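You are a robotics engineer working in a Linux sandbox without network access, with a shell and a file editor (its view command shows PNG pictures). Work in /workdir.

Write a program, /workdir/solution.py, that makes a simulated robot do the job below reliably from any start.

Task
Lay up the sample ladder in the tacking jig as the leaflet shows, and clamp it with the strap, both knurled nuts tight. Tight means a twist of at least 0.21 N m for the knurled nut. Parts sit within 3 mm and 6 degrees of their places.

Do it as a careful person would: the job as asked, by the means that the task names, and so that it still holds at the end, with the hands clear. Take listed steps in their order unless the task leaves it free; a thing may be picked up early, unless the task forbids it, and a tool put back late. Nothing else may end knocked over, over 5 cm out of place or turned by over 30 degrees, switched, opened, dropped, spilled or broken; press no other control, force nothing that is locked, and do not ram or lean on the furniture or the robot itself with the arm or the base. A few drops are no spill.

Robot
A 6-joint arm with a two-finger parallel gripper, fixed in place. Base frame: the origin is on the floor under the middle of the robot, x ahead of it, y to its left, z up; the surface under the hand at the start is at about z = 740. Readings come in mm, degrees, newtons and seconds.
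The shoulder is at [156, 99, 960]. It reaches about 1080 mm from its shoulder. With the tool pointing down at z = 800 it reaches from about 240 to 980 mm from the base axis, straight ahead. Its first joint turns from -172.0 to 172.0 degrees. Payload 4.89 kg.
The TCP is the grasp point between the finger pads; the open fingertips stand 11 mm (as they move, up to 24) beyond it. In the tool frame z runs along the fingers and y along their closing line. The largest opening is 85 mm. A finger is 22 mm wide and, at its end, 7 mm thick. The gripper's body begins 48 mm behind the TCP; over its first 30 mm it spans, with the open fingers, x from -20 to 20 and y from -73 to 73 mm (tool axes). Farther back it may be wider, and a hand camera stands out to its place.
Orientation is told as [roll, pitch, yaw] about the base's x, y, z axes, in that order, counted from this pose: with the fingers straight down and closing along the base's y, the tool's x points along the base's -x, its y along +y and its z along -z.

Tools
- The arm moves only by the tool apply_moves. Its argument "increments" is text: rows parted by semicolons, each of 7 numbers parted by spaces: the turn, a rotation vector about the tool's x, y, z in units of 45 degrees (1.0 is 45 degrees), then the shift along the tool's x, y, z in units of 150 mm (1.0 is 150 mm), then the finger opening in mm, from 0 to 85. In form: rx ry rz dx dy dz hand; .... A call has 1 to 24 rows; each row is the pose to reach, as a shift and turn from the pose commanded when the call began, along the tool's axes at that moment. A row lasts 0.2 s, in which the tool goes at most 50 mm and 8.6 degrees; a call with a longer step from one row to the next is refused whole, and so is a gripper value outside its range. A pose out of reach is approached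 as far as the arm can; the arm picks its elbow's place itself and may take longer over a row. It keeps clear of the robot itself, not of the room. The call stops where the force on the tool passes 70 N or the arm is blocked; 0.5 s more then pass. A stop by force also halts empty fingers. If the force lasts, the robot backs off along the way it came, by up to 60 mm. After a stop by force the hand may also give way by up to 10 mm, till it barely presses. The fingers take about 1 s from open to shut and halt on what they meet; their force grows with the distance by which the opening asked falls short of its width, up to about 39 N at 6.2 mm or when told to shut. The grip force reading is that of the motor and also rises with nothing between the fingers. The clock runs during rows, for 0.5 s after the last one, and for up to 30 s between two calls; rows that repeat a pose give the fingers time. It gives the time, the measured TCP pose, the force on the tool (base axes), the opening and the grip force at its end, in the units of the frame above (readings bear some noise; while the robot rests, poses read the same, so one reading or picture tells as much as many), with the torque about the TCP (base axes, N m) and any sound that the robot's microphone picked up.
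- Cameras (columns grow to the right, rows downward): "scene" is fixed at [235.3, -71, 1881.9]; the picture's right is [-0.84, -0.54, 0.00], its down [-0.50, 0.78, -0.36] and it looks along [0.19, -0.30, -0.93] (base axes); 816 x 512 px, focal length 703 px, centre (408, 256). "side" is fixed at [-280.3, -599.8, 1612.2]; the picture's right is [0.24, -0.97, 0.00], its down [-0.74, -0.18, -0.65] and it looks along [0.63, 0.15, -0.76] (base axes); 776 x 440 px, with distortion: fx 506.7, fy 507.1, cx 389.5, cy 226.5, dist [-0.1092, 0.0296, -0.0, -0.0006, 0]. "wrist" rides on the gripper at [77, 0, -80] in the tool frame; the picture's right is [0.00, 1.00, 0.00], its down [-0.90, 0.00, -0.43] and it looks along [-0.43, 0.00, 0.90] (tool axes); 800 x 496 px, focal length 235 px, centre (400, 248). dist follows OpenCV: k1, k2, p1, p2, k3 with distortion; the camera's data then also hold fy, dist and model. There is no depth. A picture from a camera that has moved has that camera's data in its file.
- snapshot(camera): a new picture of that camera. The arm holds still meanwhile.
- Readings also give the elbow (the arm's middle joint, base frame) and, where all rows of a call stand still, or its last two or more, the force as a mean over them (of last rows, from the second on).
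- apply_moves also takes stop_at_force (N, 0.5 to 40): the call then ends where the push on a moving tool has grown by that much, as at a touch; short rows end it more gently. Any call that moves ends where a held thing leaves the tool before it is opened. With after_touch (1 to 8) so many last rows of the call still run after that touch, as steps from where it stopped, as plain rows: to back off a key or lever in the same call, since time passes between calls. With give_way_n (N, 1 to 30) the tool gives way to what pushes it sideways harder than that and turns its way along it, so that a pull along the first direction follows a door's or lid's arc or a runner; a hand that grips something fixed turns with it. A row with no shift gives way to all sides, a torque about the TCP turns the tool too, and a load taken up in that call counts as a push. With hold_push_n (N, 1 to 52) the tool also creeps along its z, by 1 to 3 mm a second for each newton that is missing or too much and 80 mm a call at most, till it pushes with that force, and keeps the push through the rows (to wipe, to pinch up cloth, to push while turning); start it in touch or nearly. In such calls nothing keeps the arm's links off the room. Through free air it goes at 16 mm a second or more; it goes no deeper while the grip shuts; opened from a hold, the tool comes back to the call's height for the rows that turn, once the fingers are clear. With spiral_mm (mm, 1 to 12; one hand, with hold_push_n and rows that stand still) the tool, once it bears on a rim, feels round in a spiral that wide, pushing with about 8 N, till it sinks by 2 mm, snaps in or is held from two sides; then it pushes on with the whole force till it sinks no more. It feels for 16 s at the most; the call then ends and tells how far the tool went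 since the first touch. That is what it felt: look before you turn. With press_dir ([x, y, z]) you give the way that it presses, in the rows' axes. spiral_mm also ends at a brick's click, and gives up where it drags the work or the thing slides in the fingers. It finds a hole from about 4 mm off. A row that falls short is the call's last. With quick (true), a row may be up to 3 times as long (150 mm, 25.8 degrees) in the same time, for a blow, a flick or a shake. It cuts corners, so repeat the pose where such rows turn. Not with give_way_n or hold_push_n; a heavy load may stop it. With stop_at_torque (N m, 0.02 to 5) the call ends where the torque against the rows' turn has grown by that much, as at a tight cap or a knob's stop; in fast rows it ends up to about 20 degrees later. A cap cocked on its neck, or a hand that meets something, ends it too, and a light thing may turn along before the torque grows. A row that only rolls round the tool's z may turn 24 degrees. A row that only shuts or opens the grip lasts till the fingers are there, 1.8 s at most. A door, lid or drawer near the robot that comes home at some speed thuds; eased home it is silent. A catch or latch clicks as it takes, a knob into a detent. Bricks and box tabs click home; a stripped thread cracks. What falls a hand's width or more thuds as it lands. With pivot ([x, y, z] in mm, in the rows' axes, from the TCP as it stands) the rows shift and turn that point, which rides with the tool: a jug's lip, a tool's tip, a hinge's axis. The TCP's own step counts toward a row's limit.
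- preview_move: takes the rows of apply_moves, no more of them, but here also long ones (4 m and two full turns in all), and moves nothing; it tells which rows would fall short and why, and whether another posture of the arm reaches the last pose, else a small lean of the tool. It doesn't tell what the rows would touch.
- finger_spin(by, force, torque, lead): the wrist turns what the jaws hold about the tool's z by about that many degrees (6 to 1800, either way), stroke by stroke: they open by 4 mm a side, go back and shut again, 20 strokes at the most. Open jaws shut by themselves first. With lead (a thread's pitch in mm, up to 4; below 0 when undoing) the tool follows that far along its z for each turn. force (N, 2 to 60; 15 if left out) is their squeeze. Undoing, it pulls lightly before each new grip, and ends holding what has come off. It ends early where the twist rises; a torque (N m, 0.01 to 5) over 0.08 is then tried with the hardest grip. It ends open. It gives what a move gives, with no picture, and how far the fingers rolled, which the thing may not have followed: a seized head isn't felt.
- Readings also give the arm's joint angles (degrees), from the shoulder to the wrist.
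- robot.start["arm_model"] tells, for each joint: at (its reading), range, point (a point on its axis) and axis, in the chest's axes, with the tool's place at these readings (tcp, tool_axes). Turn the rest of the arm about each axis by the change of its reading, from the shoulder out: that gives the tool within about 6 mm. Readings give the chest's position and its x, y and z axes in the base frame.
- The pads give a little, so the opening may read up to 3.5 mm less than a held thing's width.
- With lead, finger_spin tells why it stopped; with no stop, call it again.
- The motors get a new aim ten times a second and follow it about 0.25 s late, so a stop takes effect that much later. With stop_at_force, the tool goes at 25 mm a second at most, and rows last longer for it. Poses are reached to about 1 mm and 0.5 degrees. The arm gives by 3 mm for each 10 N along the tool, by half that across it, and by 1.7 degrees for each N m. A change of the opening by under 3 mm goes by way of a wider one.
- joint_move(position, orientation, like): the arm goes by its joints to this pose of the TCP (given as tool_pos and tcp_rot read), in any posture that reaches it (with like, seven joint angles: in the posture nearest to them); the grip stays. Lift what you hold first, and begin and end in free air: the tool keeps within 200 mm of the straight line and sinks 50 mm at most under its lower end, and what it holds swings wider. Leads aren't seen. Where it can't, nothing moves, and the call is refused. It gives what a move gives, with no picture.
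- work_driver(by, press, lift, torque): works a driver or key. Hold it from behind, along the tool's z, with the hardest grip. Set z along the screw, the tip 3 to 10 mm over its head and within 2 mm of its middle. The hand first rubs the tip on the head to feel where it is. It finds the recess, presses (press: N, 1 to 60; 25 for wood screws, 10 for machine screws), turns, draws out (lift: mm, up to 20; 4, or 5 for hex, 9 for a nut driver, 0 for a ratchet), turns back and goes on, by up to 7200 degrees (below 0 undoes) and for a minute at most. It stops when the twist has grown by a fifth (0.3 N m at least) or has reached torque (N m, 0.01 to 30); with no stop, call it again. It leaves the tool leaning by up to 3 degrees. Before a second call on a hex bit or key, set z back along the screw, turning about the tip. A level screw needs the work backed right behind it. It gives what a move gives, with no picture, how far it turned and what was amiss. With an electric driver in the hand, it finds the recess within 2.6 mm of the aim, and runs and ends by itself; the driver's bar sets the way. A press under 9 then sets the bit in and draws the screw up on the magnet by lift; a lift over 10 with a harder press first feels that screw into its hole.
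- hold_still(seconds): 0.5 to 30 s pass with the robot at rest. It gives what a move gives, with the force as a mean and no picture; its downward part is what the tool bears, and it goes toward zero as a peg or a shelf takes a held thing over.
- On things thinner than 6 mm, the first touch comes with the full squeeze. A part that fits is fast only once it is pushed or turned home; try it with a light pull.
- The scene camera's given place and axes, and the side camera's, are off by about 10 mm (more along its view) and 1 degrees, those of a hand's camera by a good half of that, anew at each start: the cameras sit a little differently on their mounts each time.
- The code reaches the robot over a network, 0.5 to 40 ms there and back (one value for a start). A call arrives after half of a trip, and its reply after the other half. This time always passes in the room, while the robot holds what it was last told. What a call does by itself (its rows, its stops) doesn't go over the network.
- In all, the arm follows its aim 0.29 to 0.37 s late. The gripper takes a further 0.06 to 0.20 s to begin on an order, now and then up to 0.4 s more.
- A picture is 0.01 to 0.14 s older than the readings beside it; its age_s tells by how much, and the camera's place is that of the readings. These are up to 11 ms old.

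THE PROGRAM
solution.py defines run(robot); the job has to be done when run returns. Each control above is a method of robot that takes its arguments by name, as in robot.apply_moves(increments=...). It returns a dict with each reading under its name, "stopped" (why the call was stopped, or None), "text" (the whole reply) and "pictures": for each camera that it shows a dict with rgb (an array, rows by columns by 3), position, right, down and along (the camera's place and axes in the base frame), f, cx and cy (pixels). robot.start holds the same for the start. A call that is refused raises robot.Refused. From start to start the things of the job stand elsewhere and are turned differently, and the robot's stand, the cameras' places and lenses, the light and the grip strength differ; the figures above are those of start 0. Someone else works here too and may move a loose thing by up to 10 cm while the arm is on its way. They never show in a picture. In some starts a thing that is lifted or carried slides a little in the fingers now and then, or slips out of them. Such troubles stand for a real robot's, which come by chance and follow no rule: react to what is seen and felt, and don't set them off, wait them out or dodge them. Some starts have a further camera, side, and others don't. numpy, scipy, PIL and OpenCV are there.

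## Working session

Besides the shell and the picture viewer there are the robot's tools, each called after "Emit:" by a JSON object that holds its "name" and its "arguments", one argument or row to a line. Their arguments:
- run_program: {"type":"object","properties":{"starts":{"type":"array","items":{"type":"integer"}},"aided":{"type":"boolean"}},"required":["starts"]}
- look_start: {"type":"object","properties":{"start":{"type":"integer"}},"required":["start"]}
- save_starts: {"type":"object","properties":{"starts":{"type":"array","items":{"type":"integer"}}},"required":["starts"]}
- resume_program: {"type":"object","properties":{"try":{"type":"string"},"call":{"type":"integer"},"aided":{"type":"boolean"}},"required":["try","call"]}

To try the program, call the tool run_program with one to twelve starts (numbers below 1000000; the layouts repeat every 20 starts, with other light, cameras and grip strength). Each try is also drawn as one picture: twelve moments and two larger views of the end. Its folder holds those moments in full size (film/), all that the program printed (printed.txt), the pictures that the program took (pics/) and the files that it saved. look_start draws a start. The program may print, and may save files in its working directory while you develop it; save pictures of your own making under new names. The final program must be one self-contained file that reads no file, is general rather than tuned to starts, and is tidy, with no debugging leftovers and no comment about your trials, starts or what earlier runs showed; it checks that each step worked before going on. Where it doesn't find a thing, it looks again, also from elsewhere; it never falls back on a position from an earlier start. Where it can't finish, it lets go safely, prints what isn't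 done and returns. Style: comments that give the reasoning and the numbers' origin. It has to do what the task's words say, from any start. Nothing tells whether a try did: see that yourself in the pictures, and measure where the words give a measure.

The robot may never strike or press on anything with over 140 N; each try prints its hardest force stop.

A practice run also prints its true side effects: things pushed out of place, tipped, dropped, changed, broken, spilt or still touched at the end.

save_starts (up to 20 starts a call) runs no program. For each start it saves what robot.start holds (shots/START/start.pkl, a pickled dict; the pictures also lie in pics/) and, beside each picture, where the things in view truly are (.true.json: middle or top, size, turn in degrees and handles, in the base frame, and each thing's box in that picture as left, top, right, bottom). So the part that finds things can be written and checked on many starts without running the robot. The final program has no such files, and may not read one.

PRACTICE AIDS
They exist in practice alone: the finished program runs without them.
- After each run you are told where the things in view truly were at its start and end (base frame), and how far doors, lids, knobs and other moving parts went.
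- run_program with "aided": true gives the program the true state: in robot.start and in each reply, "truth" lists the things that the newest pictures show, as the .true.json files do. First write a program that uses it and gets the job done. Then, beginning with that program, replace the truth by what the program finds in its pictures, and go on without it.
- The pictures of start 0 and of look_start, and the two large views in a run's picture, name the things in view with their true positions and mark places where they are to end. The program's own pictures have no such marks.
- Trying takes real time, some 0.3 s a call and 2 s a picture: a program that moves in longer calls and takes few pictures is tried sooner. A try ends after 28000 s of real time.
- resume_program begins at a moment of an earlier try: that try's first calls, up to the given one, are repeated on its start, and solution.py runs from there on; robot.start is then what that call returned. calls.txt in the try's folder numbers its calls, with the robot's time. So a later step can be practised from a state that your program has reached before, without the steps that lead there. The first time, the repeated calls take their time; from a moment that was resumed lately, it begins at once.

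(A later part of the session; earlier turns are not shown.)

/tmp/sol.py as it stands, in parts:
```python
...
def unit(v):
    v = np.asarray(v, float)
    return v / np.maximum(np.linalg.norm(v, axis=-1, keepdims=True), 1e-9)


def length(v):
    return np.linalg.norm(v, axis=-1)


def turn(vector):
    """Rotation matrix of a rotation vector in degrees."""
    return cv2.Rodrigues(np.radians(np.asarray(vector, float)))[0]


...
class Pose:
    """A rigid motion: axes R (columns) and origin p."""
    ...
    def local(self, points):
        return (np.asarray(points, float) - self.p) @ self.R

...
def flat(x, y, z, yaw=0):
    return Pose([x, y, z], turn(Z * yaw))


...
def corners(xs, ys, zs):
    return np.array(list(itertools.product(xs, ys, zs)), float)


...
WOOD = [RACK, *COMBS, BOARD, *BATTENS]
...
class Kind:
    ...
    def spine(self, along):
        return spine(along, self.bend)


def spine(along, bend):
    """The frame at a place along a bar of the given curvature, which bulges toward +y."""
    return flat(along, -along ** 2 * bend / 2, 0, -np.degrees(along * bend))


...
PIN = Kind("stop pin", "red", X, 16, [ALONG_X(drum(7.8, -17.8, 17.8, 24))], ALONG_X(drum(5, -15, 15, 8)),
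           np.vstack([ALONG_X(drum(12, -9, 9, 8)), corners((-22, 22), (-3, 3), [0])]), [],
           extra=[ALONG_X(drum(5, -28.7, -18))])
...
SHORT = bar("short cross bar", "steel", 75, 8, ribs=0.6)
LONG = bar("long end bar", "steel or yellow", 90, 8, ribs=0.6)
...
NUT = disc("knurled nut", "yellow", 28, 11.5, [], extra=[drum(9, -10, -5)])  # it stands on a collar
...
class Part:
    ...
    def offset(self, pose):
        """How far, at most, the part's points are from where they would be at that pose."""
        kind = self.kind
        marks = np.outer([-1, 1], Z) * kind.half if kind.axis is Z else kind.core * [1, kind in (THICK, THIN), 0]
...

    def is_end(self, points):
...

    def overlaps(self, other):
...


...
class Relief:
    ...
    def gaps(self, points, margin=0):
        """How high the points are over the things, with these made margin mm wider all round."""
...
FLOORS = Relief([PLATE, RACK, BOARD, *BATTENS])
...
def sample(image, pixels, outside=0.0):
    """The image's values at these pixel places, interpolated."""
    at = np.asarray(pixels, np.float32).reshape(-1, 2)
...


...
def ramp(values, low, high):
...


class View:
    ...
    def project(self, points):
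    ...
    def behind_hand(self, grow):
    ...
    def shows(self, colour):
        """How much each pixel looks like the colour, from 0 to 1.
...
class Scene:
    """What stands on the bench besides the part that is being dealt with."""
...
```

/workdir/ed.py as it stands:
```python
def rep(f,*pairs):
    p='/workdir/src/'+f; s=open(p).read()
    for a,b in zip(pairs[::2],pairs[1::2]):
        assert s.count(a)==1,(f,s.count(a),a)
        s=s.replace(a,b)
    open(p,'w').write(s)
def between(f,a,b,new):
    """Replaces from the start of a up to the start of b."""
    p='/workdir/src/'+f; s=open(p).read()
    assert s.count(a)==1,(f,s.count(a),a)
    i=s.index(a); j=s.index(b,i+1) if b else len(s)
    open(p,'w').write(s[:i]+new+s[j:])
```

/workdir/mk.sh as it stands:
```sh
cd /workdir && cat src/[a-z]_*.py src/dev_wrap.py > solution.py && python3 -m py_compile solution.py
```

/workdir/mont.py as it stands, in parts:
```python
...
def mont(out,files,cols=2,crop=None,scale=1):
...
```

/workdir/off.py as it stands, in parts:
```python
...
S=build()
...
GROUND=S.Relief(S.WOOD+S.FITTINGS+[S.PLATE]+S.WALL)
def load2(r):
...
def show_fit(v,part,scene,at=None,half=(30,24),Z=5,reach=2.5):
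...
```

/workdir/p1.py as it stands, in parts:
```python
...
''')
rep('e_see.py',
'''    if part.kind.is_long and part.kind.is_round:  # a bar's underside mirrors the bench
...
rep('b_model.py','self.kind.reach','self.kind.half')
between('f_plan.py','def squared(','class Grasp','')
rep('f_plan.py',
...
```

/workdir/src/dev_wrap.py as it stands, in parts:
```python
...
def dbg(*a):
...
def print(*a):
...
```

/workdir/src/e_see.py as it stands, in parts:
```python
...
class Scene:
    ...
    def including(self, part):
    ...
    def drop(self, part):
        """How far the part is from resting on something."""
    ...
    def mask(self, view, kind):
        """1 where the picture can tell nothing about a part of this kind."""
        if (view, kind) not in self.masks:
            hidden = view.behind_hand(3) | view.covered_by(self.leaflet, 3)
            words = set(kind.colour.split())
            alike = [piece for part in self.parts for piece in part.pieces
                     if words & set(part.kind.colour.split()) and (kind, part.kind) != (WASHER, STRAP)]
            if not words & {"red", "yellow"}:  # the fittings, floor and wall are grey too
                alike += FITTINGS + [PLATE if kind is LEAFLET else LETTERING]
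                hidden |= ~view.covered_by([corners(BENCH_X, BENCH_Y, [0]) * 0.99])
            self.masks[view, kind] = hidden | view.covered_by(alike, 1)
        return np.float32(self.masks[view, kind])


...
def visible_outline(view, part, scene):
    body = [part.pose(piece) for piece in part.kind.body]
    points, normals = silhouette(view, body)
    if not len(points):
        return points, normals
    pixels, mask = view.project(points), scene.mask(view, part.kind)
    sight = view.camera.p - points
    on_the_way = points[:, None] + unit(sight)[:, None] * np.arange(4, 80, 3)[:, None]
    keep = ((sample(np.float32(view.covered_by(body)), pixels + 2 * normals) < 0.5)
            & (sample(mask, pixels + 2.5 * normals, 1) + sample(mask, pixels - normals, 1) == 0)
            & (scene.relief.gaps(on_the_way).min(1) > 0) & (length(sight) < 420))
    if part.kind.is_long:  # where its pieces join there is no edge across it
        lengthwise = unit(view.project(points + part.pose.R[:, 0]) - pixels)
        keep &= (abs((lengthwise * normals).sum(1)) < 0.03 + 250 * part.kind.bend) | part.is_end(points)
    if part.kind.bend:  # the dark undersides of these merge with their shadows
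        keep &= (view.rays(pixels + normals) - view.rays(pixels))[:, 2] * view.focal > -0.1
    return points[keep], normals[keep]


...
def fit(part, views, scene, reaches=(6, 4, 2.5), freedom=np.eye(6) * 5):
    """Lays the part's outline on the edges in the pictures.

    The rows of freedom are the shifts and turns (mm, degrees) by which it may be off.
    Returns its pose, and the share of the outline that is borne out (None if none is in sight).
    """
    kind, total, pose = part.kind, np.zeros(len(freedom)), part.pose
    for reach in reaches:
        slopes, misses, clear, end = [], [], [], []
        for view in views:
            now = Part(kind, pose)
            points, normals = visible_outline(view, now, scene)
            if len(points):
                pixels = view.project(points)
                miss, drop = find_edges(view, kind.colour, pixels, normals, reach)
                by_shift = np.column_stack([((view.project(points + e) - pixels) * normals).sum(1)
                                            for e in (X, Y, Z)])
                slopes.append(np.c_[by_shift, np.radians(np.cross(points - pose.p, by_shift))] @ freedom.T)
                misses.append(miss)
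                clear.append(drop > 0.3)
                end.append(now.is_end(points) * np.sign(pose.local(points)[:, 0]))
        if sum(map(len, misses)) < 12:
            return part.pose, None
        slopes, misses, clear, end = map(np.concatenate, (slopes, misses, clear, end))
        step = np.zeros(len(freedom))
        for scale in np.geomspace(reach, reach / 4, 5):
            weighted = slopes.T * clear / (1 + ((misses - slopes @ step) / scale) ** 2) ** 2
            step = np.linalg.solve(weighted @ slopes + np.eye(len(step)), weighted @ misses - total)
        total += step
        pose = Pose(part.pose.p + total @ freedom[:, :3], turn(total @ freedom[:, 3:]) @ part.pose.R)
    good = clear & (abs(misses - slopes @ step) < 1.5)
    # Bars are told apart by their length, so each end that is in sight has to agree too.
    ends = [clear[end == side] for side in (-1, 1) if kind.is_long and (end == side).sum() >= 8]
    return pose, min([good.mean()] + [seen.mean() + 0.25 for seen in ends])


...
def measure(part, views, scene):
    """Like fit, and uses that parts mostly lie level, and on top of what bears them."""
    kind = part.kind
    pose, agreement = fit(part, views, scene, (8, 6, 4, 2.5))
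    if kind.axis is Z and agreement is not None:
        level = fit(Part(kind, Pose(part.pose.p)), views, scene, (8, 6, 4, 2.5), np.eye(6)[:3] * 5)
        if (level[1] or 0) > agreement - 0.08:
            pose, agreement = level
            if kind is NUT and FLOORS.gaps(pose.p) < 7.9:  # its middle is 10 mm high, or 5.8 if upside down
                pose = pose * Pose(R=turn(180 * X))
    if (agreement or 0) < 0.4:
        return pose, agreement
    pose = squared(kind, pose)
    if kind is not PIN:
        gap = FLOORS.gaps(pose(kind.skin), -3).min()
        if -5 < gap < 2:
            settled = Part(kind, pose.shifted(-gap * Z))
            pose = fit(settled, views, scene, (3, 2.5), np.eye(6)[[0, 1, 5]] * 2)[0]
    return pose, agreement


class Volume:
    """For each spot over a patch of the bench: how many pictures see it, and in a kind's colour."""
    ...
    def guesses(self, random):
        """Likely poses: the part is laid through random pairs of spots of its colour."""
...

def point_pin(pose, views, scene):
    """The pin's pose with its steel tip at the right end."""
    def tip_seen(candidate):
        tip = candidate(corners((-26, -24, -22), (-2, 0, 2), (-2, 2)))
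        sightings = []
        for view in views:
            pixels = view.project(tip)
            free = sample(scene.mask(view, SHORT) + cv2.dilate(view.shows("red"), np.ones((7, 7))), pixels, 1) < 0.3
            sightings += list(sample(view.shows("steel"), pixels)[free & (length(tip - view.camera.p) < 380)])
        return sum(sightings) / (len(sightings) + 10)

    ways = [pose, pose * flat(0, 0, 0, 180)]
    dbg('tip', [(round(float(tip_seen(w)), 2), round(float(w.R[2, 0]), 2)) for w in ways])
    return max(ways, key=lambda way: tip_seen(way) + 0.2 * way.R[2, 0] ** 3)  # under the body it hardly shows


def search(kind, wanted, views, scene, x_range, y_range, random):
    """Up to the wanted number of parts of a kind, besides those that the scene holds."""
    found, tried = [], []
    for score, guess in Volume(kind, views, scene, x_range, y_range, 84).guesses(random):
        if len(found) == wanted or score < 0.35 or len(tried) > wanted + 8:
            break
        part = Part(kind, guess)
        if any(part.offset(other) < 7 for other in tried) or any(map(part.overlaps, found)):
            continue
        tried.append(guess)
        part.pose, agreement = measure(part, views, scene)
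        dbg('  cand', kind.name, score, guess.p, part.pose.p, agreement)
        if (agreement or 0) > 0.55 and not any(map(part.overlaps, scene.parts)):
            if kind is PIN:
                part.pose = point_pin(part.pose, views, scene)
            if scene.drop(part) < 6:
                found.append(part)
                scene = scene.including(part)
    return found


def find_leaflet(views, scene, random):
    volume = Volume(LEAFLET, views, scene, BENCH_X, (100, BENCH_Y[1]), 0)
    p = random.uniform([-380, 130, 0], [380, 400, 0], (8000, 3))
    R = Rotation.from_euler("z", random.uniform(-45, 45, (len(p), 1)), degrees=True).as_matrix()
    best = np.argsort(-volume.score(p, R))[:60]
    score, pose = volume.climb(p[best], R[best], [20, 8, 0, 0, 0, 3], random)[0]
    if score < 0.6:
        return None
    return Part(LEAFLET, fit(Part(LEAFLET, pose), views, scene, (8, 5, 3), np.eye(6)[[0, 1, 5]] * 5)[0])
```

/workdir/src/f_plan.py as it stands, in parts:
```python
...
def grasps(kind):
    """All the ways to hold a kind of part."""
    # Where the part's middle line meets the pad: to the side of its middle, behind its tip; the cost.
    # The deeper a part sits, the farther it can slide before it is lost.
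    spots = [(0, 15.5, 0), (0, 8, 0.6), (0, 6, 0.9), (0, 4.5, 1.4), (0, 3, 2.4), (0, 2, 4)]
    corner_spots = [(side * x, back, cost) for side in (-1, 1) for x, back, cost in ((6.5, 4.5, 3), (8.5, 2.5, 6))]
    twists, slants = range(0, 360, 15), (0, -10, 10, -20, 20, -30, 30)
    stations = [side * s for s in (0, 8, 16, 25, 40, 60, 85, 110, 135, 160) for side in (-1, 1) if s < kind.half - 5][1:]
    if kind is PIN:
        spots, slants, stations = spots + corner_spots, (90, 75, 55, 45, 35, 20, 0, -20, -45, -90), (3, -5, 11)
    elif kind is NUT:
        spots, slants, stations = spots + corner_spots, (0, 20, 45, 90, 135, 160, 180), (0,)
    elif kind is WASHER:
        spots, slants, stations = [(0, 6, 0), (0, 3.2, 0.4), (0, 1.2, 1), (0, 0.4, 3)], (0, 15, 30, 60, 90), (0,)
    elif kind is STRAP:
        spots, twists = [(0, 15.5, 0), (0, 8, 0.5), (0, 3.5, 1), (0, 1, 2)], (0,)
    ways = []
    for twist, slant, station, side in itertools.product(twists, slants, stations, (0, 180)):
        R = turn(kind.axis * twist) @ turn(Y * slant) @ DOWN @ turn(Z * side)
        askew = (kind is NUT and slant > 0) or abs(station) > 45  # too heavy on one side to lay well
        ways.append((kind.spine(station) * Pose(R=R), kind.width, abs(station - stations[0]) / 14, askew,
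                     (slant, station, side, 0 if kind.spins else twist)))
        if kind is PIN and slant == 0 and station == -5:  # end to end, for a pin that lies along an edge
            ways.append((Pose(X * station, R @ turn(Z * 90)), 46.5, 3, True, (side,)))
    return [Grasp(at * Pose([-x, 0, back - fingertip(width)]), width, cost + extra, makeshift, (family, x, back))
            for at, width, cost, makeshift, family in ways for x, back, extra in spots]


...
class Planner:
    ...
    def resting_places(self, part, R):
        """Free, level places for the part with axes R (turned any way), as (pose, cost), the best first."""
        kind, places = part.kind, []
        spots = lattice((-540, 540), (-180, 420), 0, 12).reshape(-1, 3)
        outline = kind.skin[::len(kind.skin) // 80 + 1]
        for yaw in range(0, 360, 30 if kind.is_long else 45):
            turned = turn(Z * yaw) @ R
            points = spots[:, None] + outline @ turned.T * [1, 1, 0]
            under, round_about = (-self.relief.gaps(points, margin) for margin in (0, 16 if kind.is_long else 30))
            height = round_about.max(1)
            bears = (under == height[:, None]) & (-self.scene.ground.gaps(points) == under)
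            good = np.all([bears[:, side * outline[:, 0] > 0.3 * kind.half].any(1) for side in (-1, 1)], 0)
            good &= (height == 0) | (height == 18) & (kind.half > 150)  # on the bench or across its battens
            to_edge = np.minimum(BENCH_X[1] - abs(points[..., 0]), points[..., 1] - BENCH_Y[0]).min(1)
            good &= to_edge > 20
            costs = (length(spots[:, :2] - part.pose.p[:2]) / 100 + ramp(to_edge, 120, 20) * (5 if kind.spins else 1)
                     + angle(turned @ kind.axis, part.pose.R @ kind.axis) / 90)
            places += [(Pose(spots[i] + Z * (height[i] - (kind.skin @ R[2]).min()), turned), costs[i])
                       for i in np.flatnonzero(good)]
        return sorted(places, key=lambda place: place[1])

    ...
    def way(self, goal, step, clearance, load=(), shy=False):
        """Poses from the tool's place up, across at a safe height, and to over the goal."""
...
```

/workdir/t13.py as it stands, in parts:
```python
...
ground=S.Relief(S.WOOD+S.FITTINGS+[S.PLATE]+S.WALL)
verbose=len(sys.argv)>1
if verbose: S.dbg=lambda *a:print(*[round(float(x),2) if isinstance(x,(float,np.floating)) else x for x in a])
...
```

View /tmp/a.png

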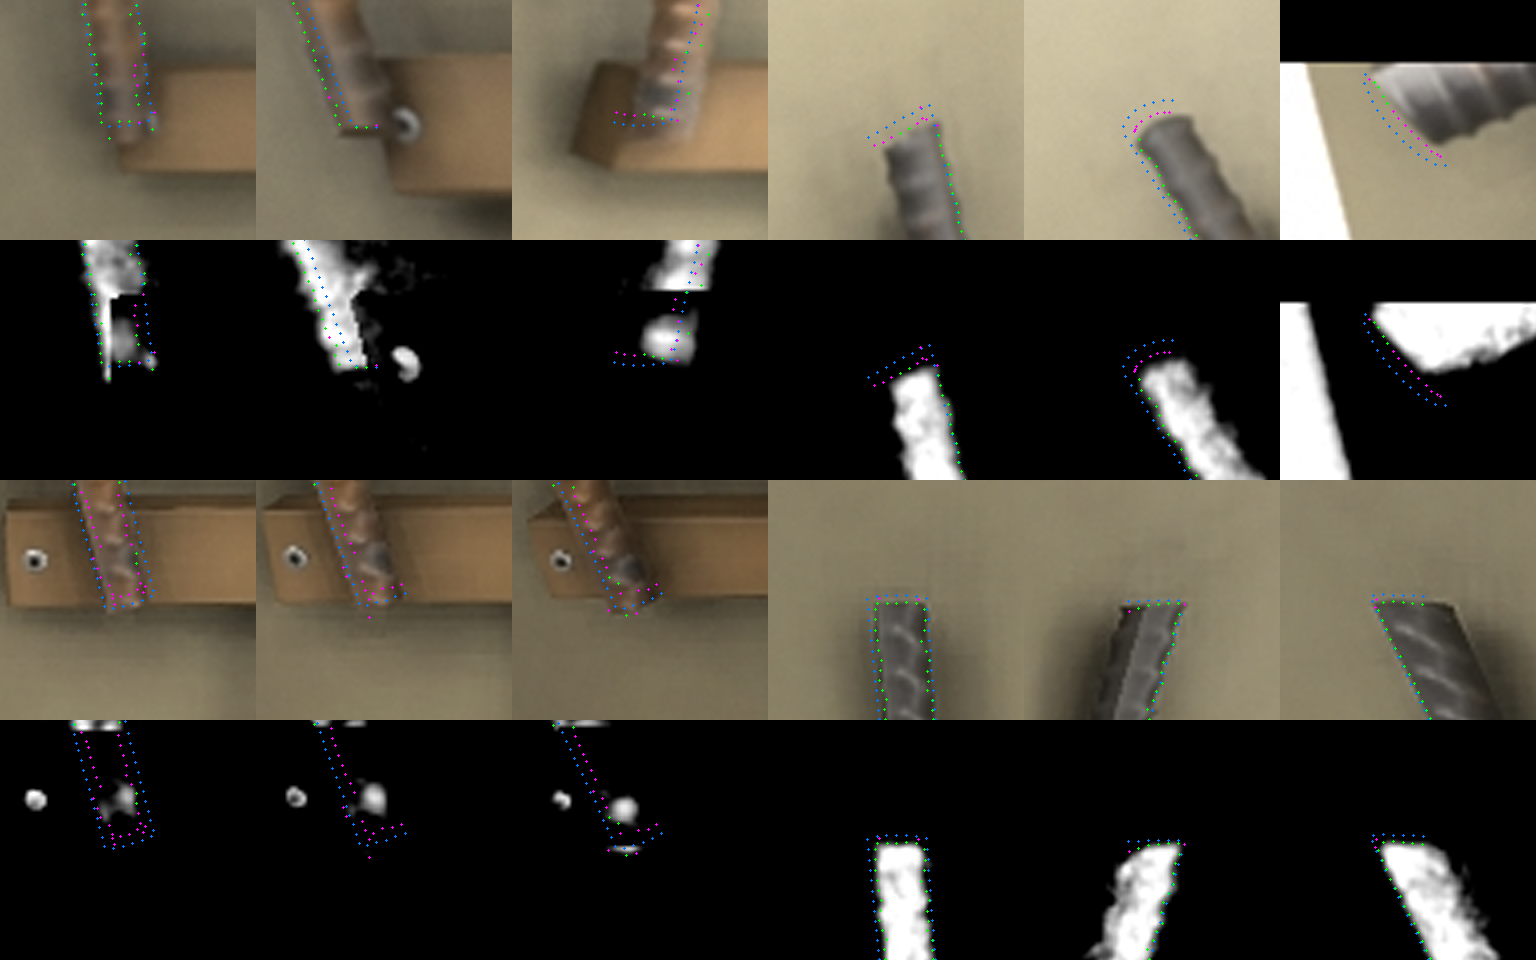

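```bash
cd /workdir && cat > p2.py <<'EOF'
from ed import *
rep('e_see.py',
'''                hidden |= ~view''','''                alike += WOOD * bool(kind.bend)  # and the curved bars' rust is as brown as wood
                hidden |= ~view''',
'''                end.append(now.is_end(points) * np.sign(pose.local(points)[:, 0]))
''','''                along = pose.local(points)[:, 0]
                zone.append(np.sign(along) * (abs(along) > kind.half - 15) * (1 + now.is_end(points)))
''',
'slopes, misses, clear, end = [], [], [], []','slopes, misses, clear, zone = [], [], [], []',
'clear, end = map(np.concatenate, (slopes, misses, clear, end))','clear, zone = map(np.concatenate, (slopes, misses, clear, zone))',
'''[clear[end == side] for side in (-1, 1) if kind.is_long and (end == side).sum() >= 8]''','''[clear[zone == end] for end in (-2, -1, 1, 2) if kind.is_long and (zone == end).sum() >= 8]''',
'''    if kind.axis is Z and agreement is not None:
        level = fit(Part(kind, Pose(part.pose.p)), views, scene, (8, 6, 4, 2.5), np.eye(6)[:3] * 5)
        if (level[1] or 0) > agreement - 0.08:
            pose, agreement = level
''','''    if not kind.is_long and agreement is not None:
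        standing = Part(kind, Pose(pose.p, turn(-90 * Y * (kind is PIN))))
        standing = fit(standing, views, scene, (8, 6, 4, 2.5), np.eye(6)[:3] * 5)
        if (standing[1] or 0) > agreement - 0.08:
            pose, agreement = standing
''',
'''    """Like fit, and uses that parts mostly lie level, and on top of what bears them."""''','''    """Like fit, and uses that parts mostly stand upright or lie level, on top of what bears them."""''')
between('e_see.py','def search(','def find_leaflet','''def search(kind, wanted, views, scene, x_range, y_range, random):
    """Up to the wanted number of parts of a kind, besides those that the scene holds."""
    tried, candidates, found = [], [], []
    for score, guess in Volume(kind, views, scene, x_range, y_range, 84).guesses(random):
        part = Part(kind, guess)
        rivals = [other for other in tried if part.overlaps(other)]
        if score < 0.35 or len(tried) > 3 * wanted + 8:
            break
        if len(rivals) > 3 or any(part.offset(other.pose) < 7 for other in rivals):
            continue
        if any(agreement > 0.85 and part.overlaps(other) for _, agreement, other in candidates):
            continue
        tried.append(part)
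        pose, agreement = measure(part, views, scene)
        dbg('  cand', kind.name, score, guess.p, pose.p, agreement)
        if (agreement or 0) > 0.55:
            candidates.append((score, agreement, Part(kind, pose)))
    for _, _, part in sorted(candidates, key=lambda candidate: -sum(candidate[:2])):
        if len(found) < wanted and not any(map(part.overlaps, scene.parts)):
            if kind is PIN:
                part.pose = point_pin(part.pose, views, scene)
            if scene.drop(part) < 6 and (fit(part, views, scene, [2.5])[1] or 0) > 0.55:
                found.append(part)
                scene = scene.including(part)
    return found


''')
EOF
python3 p2.py; export OMP_NUM_THREADS=1 OPENBLAS_NUM_THREADS=1; sed -i 's/^verbose=len(sys.argv)>1/half=sys.argv.pop() if sys.argv[-1] in "01" else None\nif half: RUNS=RUNS[int(half)::2]\nverbose=len(sys.argv)>1/' t13.py; (python3 t13.py 0 > /tmp/o0 & python3 t13.py 1 > /tmp/o1; wait); cat /tmp/o0 /tmp/o1
```

```text
005_start23  pin 4 0.9 strap 1 0.6 thick 1 0.3 thin 1 0.7 long 2 0.9 short 6 0.9 nut 2 0.0[10.0, 10.0] washer 2 0.7 23.1
006_start1  pin 4 0.7 strap 1 0.1 thick 1 0.4 thin 1 0.7 long 2 1.5 short 6 0.9 nut 2 0.0[10.0, 10.0] washer 2 0.8 22.0
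006_start3  pin 4 0.9 strap 1 0.5 thick 1 1.0 thin 1 1.4 long 2 0.5 short 6 0.9 nut 2 0.0[10.0, 10.0] washer 2 0.7 22.2
006_start7  pin 4 0.6 strap 1 0.9 thick 1 1.5 thin 1 0.9 long 2 0.5 short 6 2.0 nut 2 0.0[10.0, 10.0] washer 2 0.7 21.1
006_start9  pin 4 0.9 strap 1 0.2 thick 1 0.4 thin 1 1.4 long 2 1.2 short 6 1.0 nut 2 0.0[10.0, 10.0] washer 2 1.0 19.5
006_start16  pin 4 0.8 strap 1 0.1 thick 1 0.8 thin 1 1.4 long 2 0.4 short 6 9.3 nut 2 0.0[10.0, 10.0] washer 2 0.9 22.4
006_start18  pin 4 1.2 strap 1 0.5 thick 1 1.3 thin 1 1.0 long 2 1.0 short 6 2.4 nut 2 0.0[10.0, 10.0] washer 2 1.0 19.3
005_start26  pin 4 1.5 strap 1 0.6 thick 1 1.0 thin 1 1.6 long 2 1.6 short 6 1.3 nut 2 0.0[10.0, 10.0] washer 2 0.7 24.1
006_start2  pin 4 0.9 strap 1 0.4 thick 1 0.5 thin 1 1.4 long 2 1.3 short 6 1.7 nut 2 0.0[10.0, 10.0] washer 2 1.0 19.8
006_start5  pin 4 3.0 strap 1 1.0 thick 1 1.1 thin 1 0.7 long 2 0.7 short 6 1.1 nut 2 0.0[10.0, 10.0] washer 2 0.8 19.1
006_start8  pin 4 0.8 strap 1 0.3 thick 1 0.4 thin 1 1.1 long 2 0.8 short 5!! 31.0 nut 2 0.0[10.0, 10.0] washer 2 0.8 21.3
006_start12  pin 4 1.1 strap 1 0.7 thick 1 0.8 thin 1 1.0 long 2 0.6 short 6 3.5 nut 2 0.0[10.0, 10.0] washer 2 1.3 19.1
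006_start17  pin 4 0.9 strap 1 0.2 thick 1 0.3 thin 1 1.1 long 2 0.7 short 6 2.0 nut 2 0.0[10.0, 10.0] washer 2 0.8 19.6
006_start19  pin 4 1.0 strap 1 1.1 thick 1 1.3 thin 1 2.4 long 2 0.8 short 6 0.5 nut 2 0.0[10.0, 10.0] washer 2 1.1 21.1
```

```bash
cd /workdir && export OMP_NUM_THREADS=1 OPENBLAS_NUM_THREADS=1; cat > t25.py <<'EOF'
from off import *
ims=[]
for r in ('006_start16','006_start8','006_start12'):
    views,T,parts,lf,arm=load2(r)
    for t in T:
        if 'short' not in t[0]: continue
        q=min([p for p in parts if p.kind is S.SHORT],key=lambda p:S.length(p.pose.p-t[1]))
        if S.length(q.pose.p-t[1])<3: continue
        p=S.Part(S.SHORT,S.flat(*t[1],t[2])); sc=S.Scene(GROUND,lf.pieces,[x for x in parts if not x.overlaps(p)])
        P,a=S.fit(p,views,sc); print(r,t,q.pose.p,P.p,a)
        for e in (1,-1):
            at=p.kind.spine(e*p.kind.half).p
            vs=[v for v in sorted(views,key=lambda v:S.length(v.camera.p-p.pose(at))) if S.sample(np.float32(v.behind_hand(3)),v.project(p.pose(at))[None],1)[0]==0][:3]
            ims+=[show_fit(v,p,sc,at=at,half=(32,22),Z=4) for v in vs]
mont('/tmp/a.png',ims,6)
EOF
python3 t25.py
```

```text
006_start16 ('short cross bar', array([ 344.9, -125.6,   24. ]), 0.0, 0) [ 354.1 -125.3   22.6] [ 345.1 -125.4   24.2] 0.7083333333333333
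006_start16 ('short cross bar', array([349.9, -32.9,  24. ]), 0.0, 0) [352.9 -32.8  23.6] [349.9 -32.8  24. ] 0.65
006_start8 ('short cross bar', array([347.5, -63.6,  24. ]), 0.0, 0) [350.1 -32.9  23.5] [347.  -63.9  23.5] 0.5743243243243243
006_start12 ('short cross bar', array([349.7, -32.3,  24. ]), 0.0, 0) [353.  -33.1  23.2] [350.6 -33.2  23.5] 0.6785714285714286
```

View /tmp/a.png

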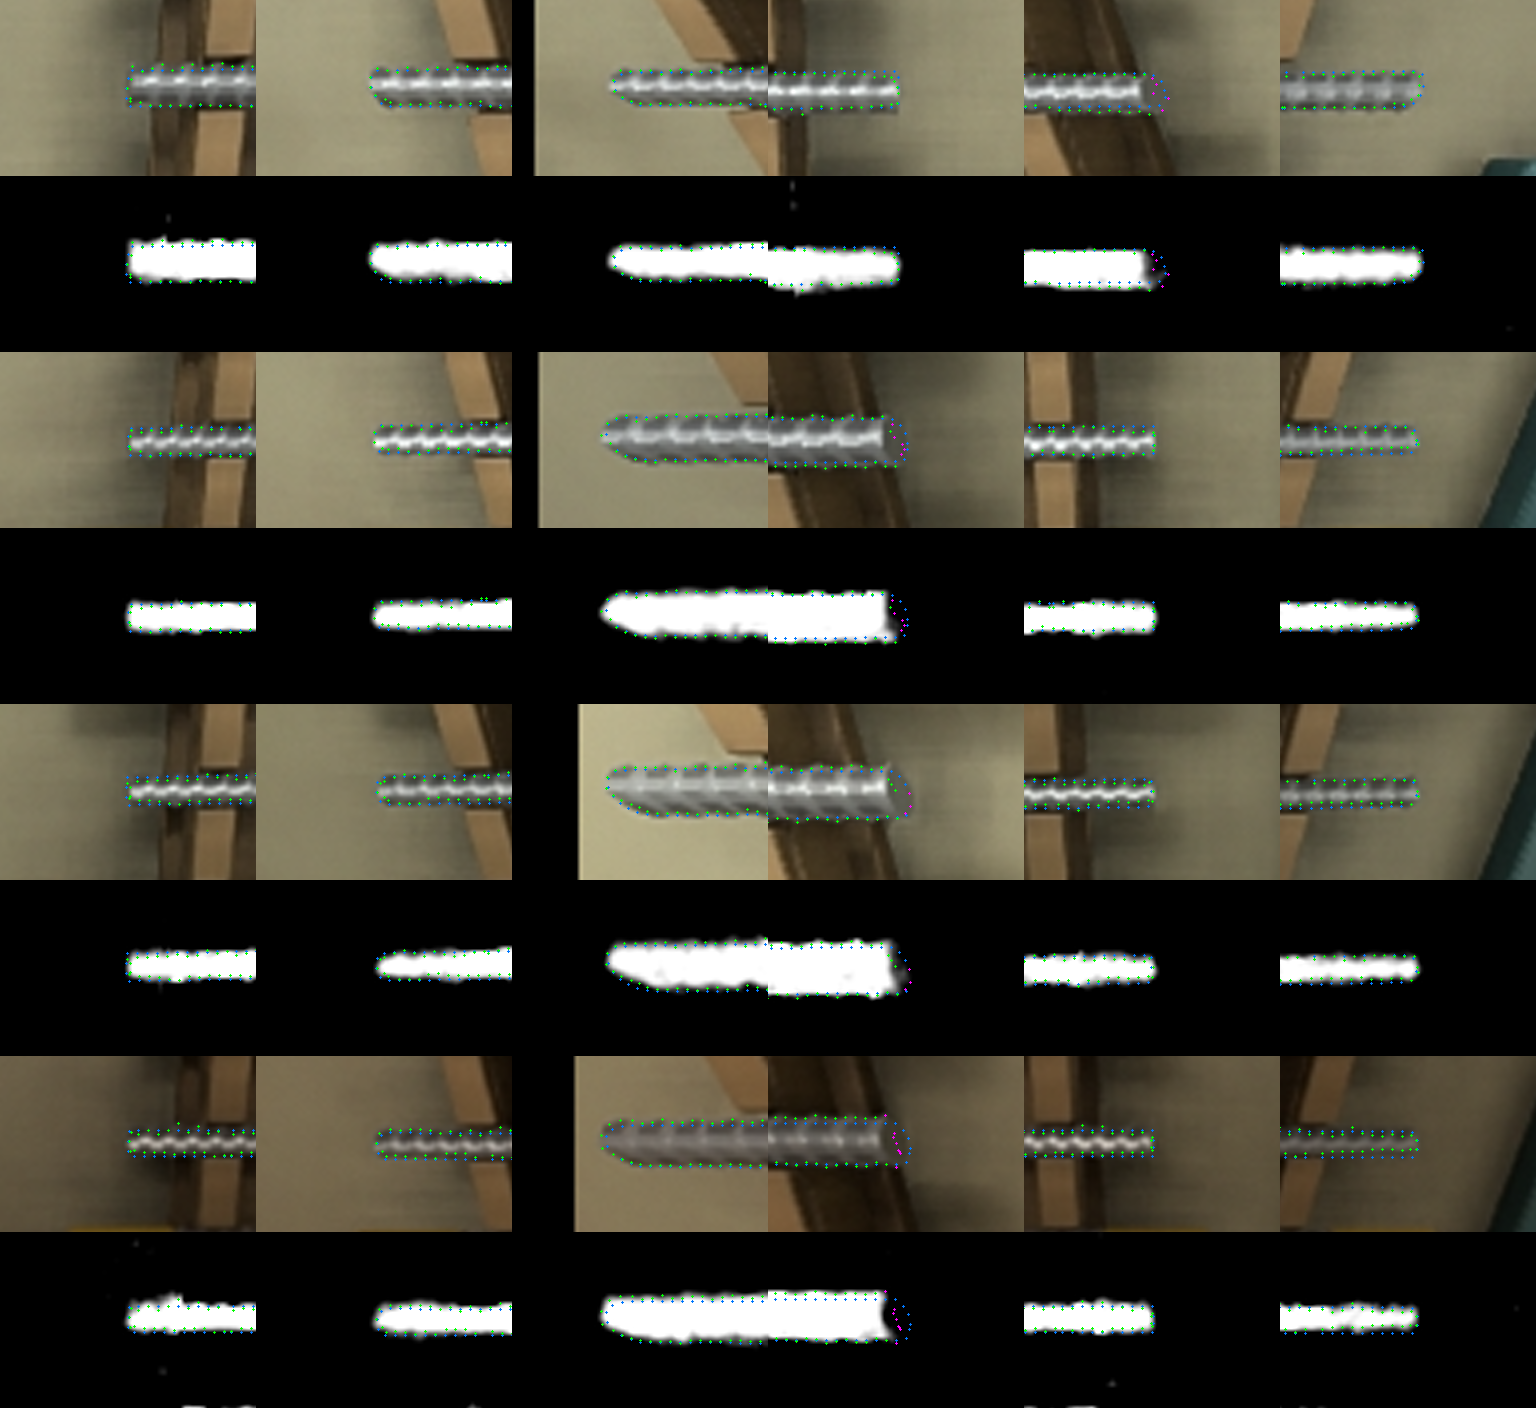

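```bash
cd /workdir && cat > p2.py <<'EOF'
from ed import *
rep('e_see.py',
'''    if part.kind.bend:  # the dark''','''    if part.kind.is_long and part.kind.is_round:  # a cut end mirrors the bench when seen face on
        outward = np.sign(part.pose.local(points)[:, :1]) * part.pose.R[:, 0]
        keep &= ~part.is_end(points) | ((unit(sight) * outward).sum(1) < 0.2)
    if part.kind.bend:  # the dark''',
'(fit(part, views, scene, [2.5])[1] or 0) > 0.55','(fit(part, views, scene, [2.5])[1] or 0) > 0.5')
EOF
python3 p2.py; export OMP_NUM_THREADS=1 OPENBLAS_NUM_THREADS=1; (python3 t13.py 0 > /tmp/o0 & python3 t13.py 1 > /tmp/o1; wait); cat /tmp/o0 /tmp/o1; python3 t17.py 2>&1 | grep -v "True [3-4]\.\|nut.*True [12]" | cut -c1-170
```

```text
005_start23  pin 4 0.9 strap 1 0.6 thick 1 0.3 thin 1 0.8 long 2 35.1 short 6 28.9 nut 2 0.0[10.0, 10.0] washer 2 0.7 24.8
006_start1  pin 4 0.7 strap 1 0.1 thick 1 0.4 thin 1 0.7 long 2 0.8 short 6 1.2 nut 2 0.0[10.0, 10.0] washer 2 0.8 20.1
006_start3  pin 4 0.9 strap 1 0.5 thick 1 1.0 thin 1 1.4 long 2 0.5 short 6 1.0 nut 2 0.0[10.0, 10.0] washer 2 0.7 24.3
006_start7  pin 4 0.6 strap 1 0.9 thick 1 1.5 thin 1 0.9 long 2 0.7 short 6 0.9 nut 2 0.0[10.0, 10.0] washer 2 0.7 21.6
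006_start9  pin 4 0.9 strap 1 0.2 thick 1 0.4 thin 1 1.5 long 2 0.9 short 6 1.0 nut 2 0.0[10.0, 10.0] washer 2 1.0 19.8
006_start16  pin 4 0.8 strap 1 0.1 thick 1 0.8 thin 1 1.4 long 2 0.6 short 6 0.6 nut 2 0.0[10.0, 10.0] washer 2 0.9 21.4
006_start18  pin 4 1.2 strap 1 0.5 thick 1 1.3 thin 1 0.7 long 2 1.3 short 6 1.0 nut 2 0.0[10.0, 10.0] washer 2 1.0 19.9
005_start26  pin 4 1.5 strap 1 0.6 thick 1 1.0 thin 1 1.6 long 2 1.3 short 6 1.1 nut 2 0.0[10.0, 10.0] washer 2 0.6 25.5
006_start2  pin 4 0.9 strap 1 0.4 thick 1 0.5 thin 1 1.4 long 2 1.0 short 6 1.0 nut 2 0.0[10.0, 10.0] washer 2 1.0 20.2
006_start5  pin 4 4.4 strap 1 1.0 thick 1 1.1 thin 1 0.7 long 2 0.8 short 6 0.8 nut 2 0.0[10.0, 10.0] washer 2 0.8 20.7
006_start8  pin 4 0.8 strap 1 0.3 thick 1 0.4 thin 1 1.1 long 2 1.2 short 6 0.9 nut 2 0.0[10.0, 10.0] washer 2 0.8 20.8
006_start12  pin 4 1.1 strap 1 0.7 thick 1 0.8 thin 1 1.0 long 2 0.6 short 6 1.5 nut 2 0.0[10.0, 10.0] washer 2 1.3 19.7
006_start17  pin 4 0.9 strap 1 0.2 thick 1 0.3 thin 1 1.1 long 2 0.9 short 6 1.1 nut 2 0.0[10.0, 10.0] washer 2 0.7 18.6
006_start19  pin 4 1.1 strap 1 1.1 thick 1 1.3 thin 1 2.4 long 2 0.7 short 6 0.5 nut 2 0.0[10.0, 10.0] washer 2 1.1 22.2
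== 005_start23
  obstacle stop pin ['long end bar']
   stop pin [238.1 -34.1  15.2] True 8.92 ((35, 11, 180, 0), 0, 4.5) 34 28 [-197.1   45.3   41.5] [(-3, 10), (60, 55)] 1.5
   thin curved bar [-9.7  0.9 18. ] True 6.6 ((0, 0, 180, 0), 0, 3) 30 17.0 [  0. -36.  32.] [(0, 0), (-180, 0)] 0.9
   knurled nut [316.5 341.7  10. ] False 6.5 ((20, 0, 180, 0), 0, 4.5) 46 40 [276. 312.  10.] [(90, 20), (90, 20)] 0.7
== 005_start26
   stop pin [307.6 271.1   8.8] False 14.41 ((0, 3, 0, 0), 0, 6) 34 28 [288.  240.    7.8] [(163, 0), (180, 0)] 1.9
   thin curved bar [-239.1   -6.6    6. ] False 14.35 ((0, 25, 180, 0), 0, 4.5) 17.0 24 [-252.   72.   24.] [(85, 0), (88, 0)] 3.2
== 006_start1
   stop pin [357.8 373.8  28.1] True 7.2 ((55, 3, 0, 0), 0, 15.5) 34 28 [197.1  45.3  41.5] [(90, 35), (165, 35)] 2.3
   thin curved bar [-448.   -33.2    6. ] True 6.3 ((0, 0, 180, 0), 0, 3) 30 17.0 [  0. -36.  32.] [(92, 0), (-180, 0)] 0.4
== 006_start2
   thin curved bar [-229.   -19.4   20.6] False 9.7 ((0, -16, 0, 0), 0, 6) 30 24 [-264.   36.   24.] [(107, 1), (91, 0)] 2.2
== 006_start3
   stop pin [238.1 -34.1  15.3] True 8.38 ((45, -5, 180, 0), 0, 6) 34 28 [-197.1   45.3   41.5] [(-4, 20), (75, 45)] 1.2
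   thin curved bar [-9.6  0.2 18. ] True 6.6 ((0, 0, 0, 0), 0, 3) 30 17.0 [  0. -36.  32.] [(180, 0), (0, 0)] 0.5
   knurled nut [316.8 341.7  10. ] False 6.51 ((20, 0, 180, 0), 0, 4.5) 46 40 [276. 312.  10.] [(90, 20), (90, 20)] 0.7
== 006_start5
   stop pin [426.3 331.9  25.3] True 7.2 ((55, 3, 0, 0), 0, 15.5) 34 28 [197.1  45.3  41.5] [(90, 35), (165, 35)] 2.3
   thin curved bar [-253.9  -11.5    7.7] False 18.2 ((0, 0, 180, 45), 0, 4.5) 30 24 [-252.   72.   24.] [(98, 4), (90, 45)] 3.4
== 006_start7
   thick curved bar [-448.6   18.2    7. ] True 14.41 ((0, 0, 180, 345), 0, 2) 19.0 26 [ 0. 64. 31.] [(88, 15), (-180, 15)] 6.2
   thin curved bar [-304.    40.9   24. ] True 6.3 ((0, 0, 0, 0), 0, 3) 30 17.0 [  0. -36.  32.] [(90, 0), (0, 0)] 0.4
   knurled nut [298.4 253.5  10. ] False 6.6 ((20, 0, 180, 0), 0, 4.5) 46 40 [240. 240.  10.] [(90, 20), (90, 20)] 0.8
== 006_start8
   stop pin [421.2 287.4  27.7] True 6.0 ((75, 3, 0, 0), -6.5, 4.5) 34 28 [197.1  45.3  41.5] [(75, 15), (75, 15)] 0.4
   thin curved bar [-182.3  -77.3   18.6] True 18.57 ((-10, -8, 0, 315), 0, 3) 20 17.0 [  0. -36.  32.] [(131, 11), (5, 46)] 6.7
== 006_start9
   thin curved bar [-213.9   37.1   18. ] False 12.64 ((0, -40, 180, 0), 0, 4.5) 20 24 [-252.   72.   24.] [(96, 0), (92, 0)] 3.0
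== 006_start12
   thin curved bar [-304.    40.2   24. ] True 6.3 ((0, 0, 0, 0), 0, 3) 30 17.0 [  0. -36.  32.] [(90, 0), (0, 0)] 0.4
   knurled nut [515.9 181.9  10. ] False 7.47 ((20, 0, 180, 0), 0, 4.5) 46 40 [456.  48.  10.] [(90, 20), (90, 20)] 0.8
== 006_start16
   thin curved bar [-274.3   23.8   13. ] False 17.99 ((0, 0, 0, 30), 0, 4.5) 30 24 [-276.   72.   24.] [(77, 18), (90, 30)] 3.9
   knurled nut [503.1 260.7  10. ] False 6.47 ((20, 0, 180, 0), 0, 4.5) 46 40 [456. 264.  10.] [(90, 20), (90, 20)] 0.4
== 006_start17
   thin curved bar [-215.   -31.3   18.7] True 17.56 ((-10, 0, 0, 315), 0, 2) 20 20 [  0. -36.  32.] [(116, 11), (4, 46)] 4.8
== 006_start18
   stop pin [394.9 347.8  28.4] True 7.2 ((55, 3, 0, 0), 0, 15.5) 34 28 [197.1  45.3  41.5] [(90, 35), (165, 35)] 2.5
   thin curved bar [-137.7  118.3   18.5] False 16.76 ((0, 60, 0, 0), 0, 4.5) 24 24 [-132.  168.    6.] [(165, 15), (176, 0)] 4.0
== 006_start19
   thin curved bar [-145.3  121.5    6. ] False 18.5 ((0, -110, 0, 0), 0, 3) 24 24 [-72. 144.   6.] [(9, 0), (7, 0)] 5.9
```

```bash
cd /workdir && cat > p2.py <<'EOF'
from ed import *
between('e_see.py','def point_pin(','def search(','''def seen_as(colour, points, views, hidden):
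    """How much the points show the colour, in the pictures where hidden(view) leaves them free."""
    sightings = []
    for view in views:
        pixels = view.project(points[length(points - view.camera.p) < 380])
        if len(pixels):
            sightings += list(sample(view.shows(colour), pixels)[sample(hidden(view), pixels, 1) < 0.3])
    return sum(sightings) / (len(sightings) + len(points) / 2)


def point_pin(pose, views, scene):
    """The pin's pose with its steel tip at the right end."""
    def hidden(view):
        return scene.mask(view, SHORT) + cv2.dilate(view.shows("red"), np.ones((7, 7)))

    def evidence(way):
        tip = way(corners((-26, -24, -22), (-2, 0, 2), (-2, 2)))
        # Under the body the tip doesn't show, but it lifts the body off what it stands on.
        room_below = ramp(FLOORS.gaps(tip, -3).min(), -4, 0)
        return seen_as("steel", tip, views, hidden) + 0.6 * max(0, way.R[2, 0]) ** 3 * (2 * room_below - 1)

    return max(pose, pose * flat(0, 0, 0, 180), key=evidence)


def has_yellow_ends(part, views, scene):
    ends = [part.pose(np.outer(part.kind.half - np.arange(4, 16, 2), side * X)) for side in (-1, 1)]
    return all(seen_as("yellow", end, views, lambda view: scene.mask(view, NUT)) > 0.2 for end in ends)


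''')
rep('e_see.py','''        if (agreement or 0) > 0.55:
            candidates''','''        if (agreement or 0) > 0.55 and (kind is not LONG or has_yellow_ends(Part(kind, pose), views, scene)):
            candidates''')
rep('f_plan.py','''        askew = (kind is NUT and slant > 0) or abs(station) > 45  # too heavy on one side to lay well
''','''        askew = kind is not PIN and (abs(slant) > 15 or abs(station) > 45 or not kind.spins and twist % 180 > 0)
''')
between('f_plan.py','            under, round_about =','            to_edge =','''            height = -self.relief.gaps(points, 16 if kind.is_long else 30).min(1)
            bears = -FLOORS.gaps(spots[:, None] + kind.core @ turned.T * [1, 1, 0], -6) == height[:, None]
            good = np.all([bears[:, side * kind.core[:, 0] > 0.3 * kind.half].any(1) for side in (-1, 1)], 0)
            good &= (height == 0) | (height == 18) & (kind.half > 150)  # on the bench or across its battens
''')
rep('f_plan.py','''                      for i in np.flatnonzero(good)]''','''                      for i in np.flatnonzero(good)]''')
EOF
python3 p2.py; export OMP_NUM_THREADS=1 OPENBLAS_NUM_THREADS=1; python3 t13.py 005_start23 | tail -1 & python3 t17.py 005_start26 006_start7 006_start8 006_start17 | grep -E "curved|pin .*(False|True [5-9])|no room" | cut -c1-170; wait; sh mk.sh
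```

```text
005_start23  pin 4 0.9 strap 1 0.6 thick 1 0.3 thin 1 0.8 long 2 0.7 short 6 1.2 nut 2 0.0[10.0, 10.0] washer 2 0.7 26.0
   stop pin [307.6 271.1   8.8] False 14.41 ((0, 3, 0, 0), 0, 6) 34 28 [288.  240.    7.8] [(163, 0), (180, 0)] 2.4
   thick curved bar [-356.4   40.2   25. ] True 0.3 ((0, 0, 0, 0), 0, 15.5) 32 26 [ 0. 64. 31.] [(90, 0), (0, 0)] 0.6
   thin curved bar [-239.1   -6.6    6. ] False 14.38 ((0, 25, 180, 0), 0, 4.5) 17.0 24 [-264.   72.   24.] [(85, 0), (88, 0)] 1.9
   thick curved bar [-448.6   18.2    7. ] False 5.34 ((10, 0, 180, 0), 0, 4.5) 32 26 [-348.   36.   25.] [(88, 10), (90, 10)] 4.0
   thin curved bar [-304.    40.9   24. ] True 6.3 ((0, 0, 0, 0), 0, 3) 30 17.0 [  0. -36.  32.] [(90, 0), (0, 0)] 0.2
   stop pin [421.2 287.4  27.7] True 6.0 ((75, 3, 0, 0), -6.5, 4.5) 34 28 [197.1  45.3  41.5] [(75, 15), (75, 15)] 0.5
   thick curved bar [-355.6   40.3   25. ] True 0.3 ((0, 0, 0, 0), 0, 15.5) 32 26 [ 0. 64. 31.] [(90, 0), (0, 0)] 0.1
   thin curved bar [-182.3  -77.3   18.6] False 23.13 ((-10, -8, 0, 315), 0, 3) 20 24 [-300.  -12.   24.] [(131, 11), (125, 46)] 6.2
   thick curved bar [-355.4   40.1   25. ] True 0.3 ((0, 0, 0, 0), 0, 15.5) 32 26 [ 0. 64. 31.] [(90, 0), (0, 0)] 0.1
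   thin curved bar [-215.   -31.3   18.7] False 23.47 ((10, 85, 0, 330), 0, 8) 24 24 [-300.  -12.   24.] [(111, 16), (112, 31)] 3.9
```

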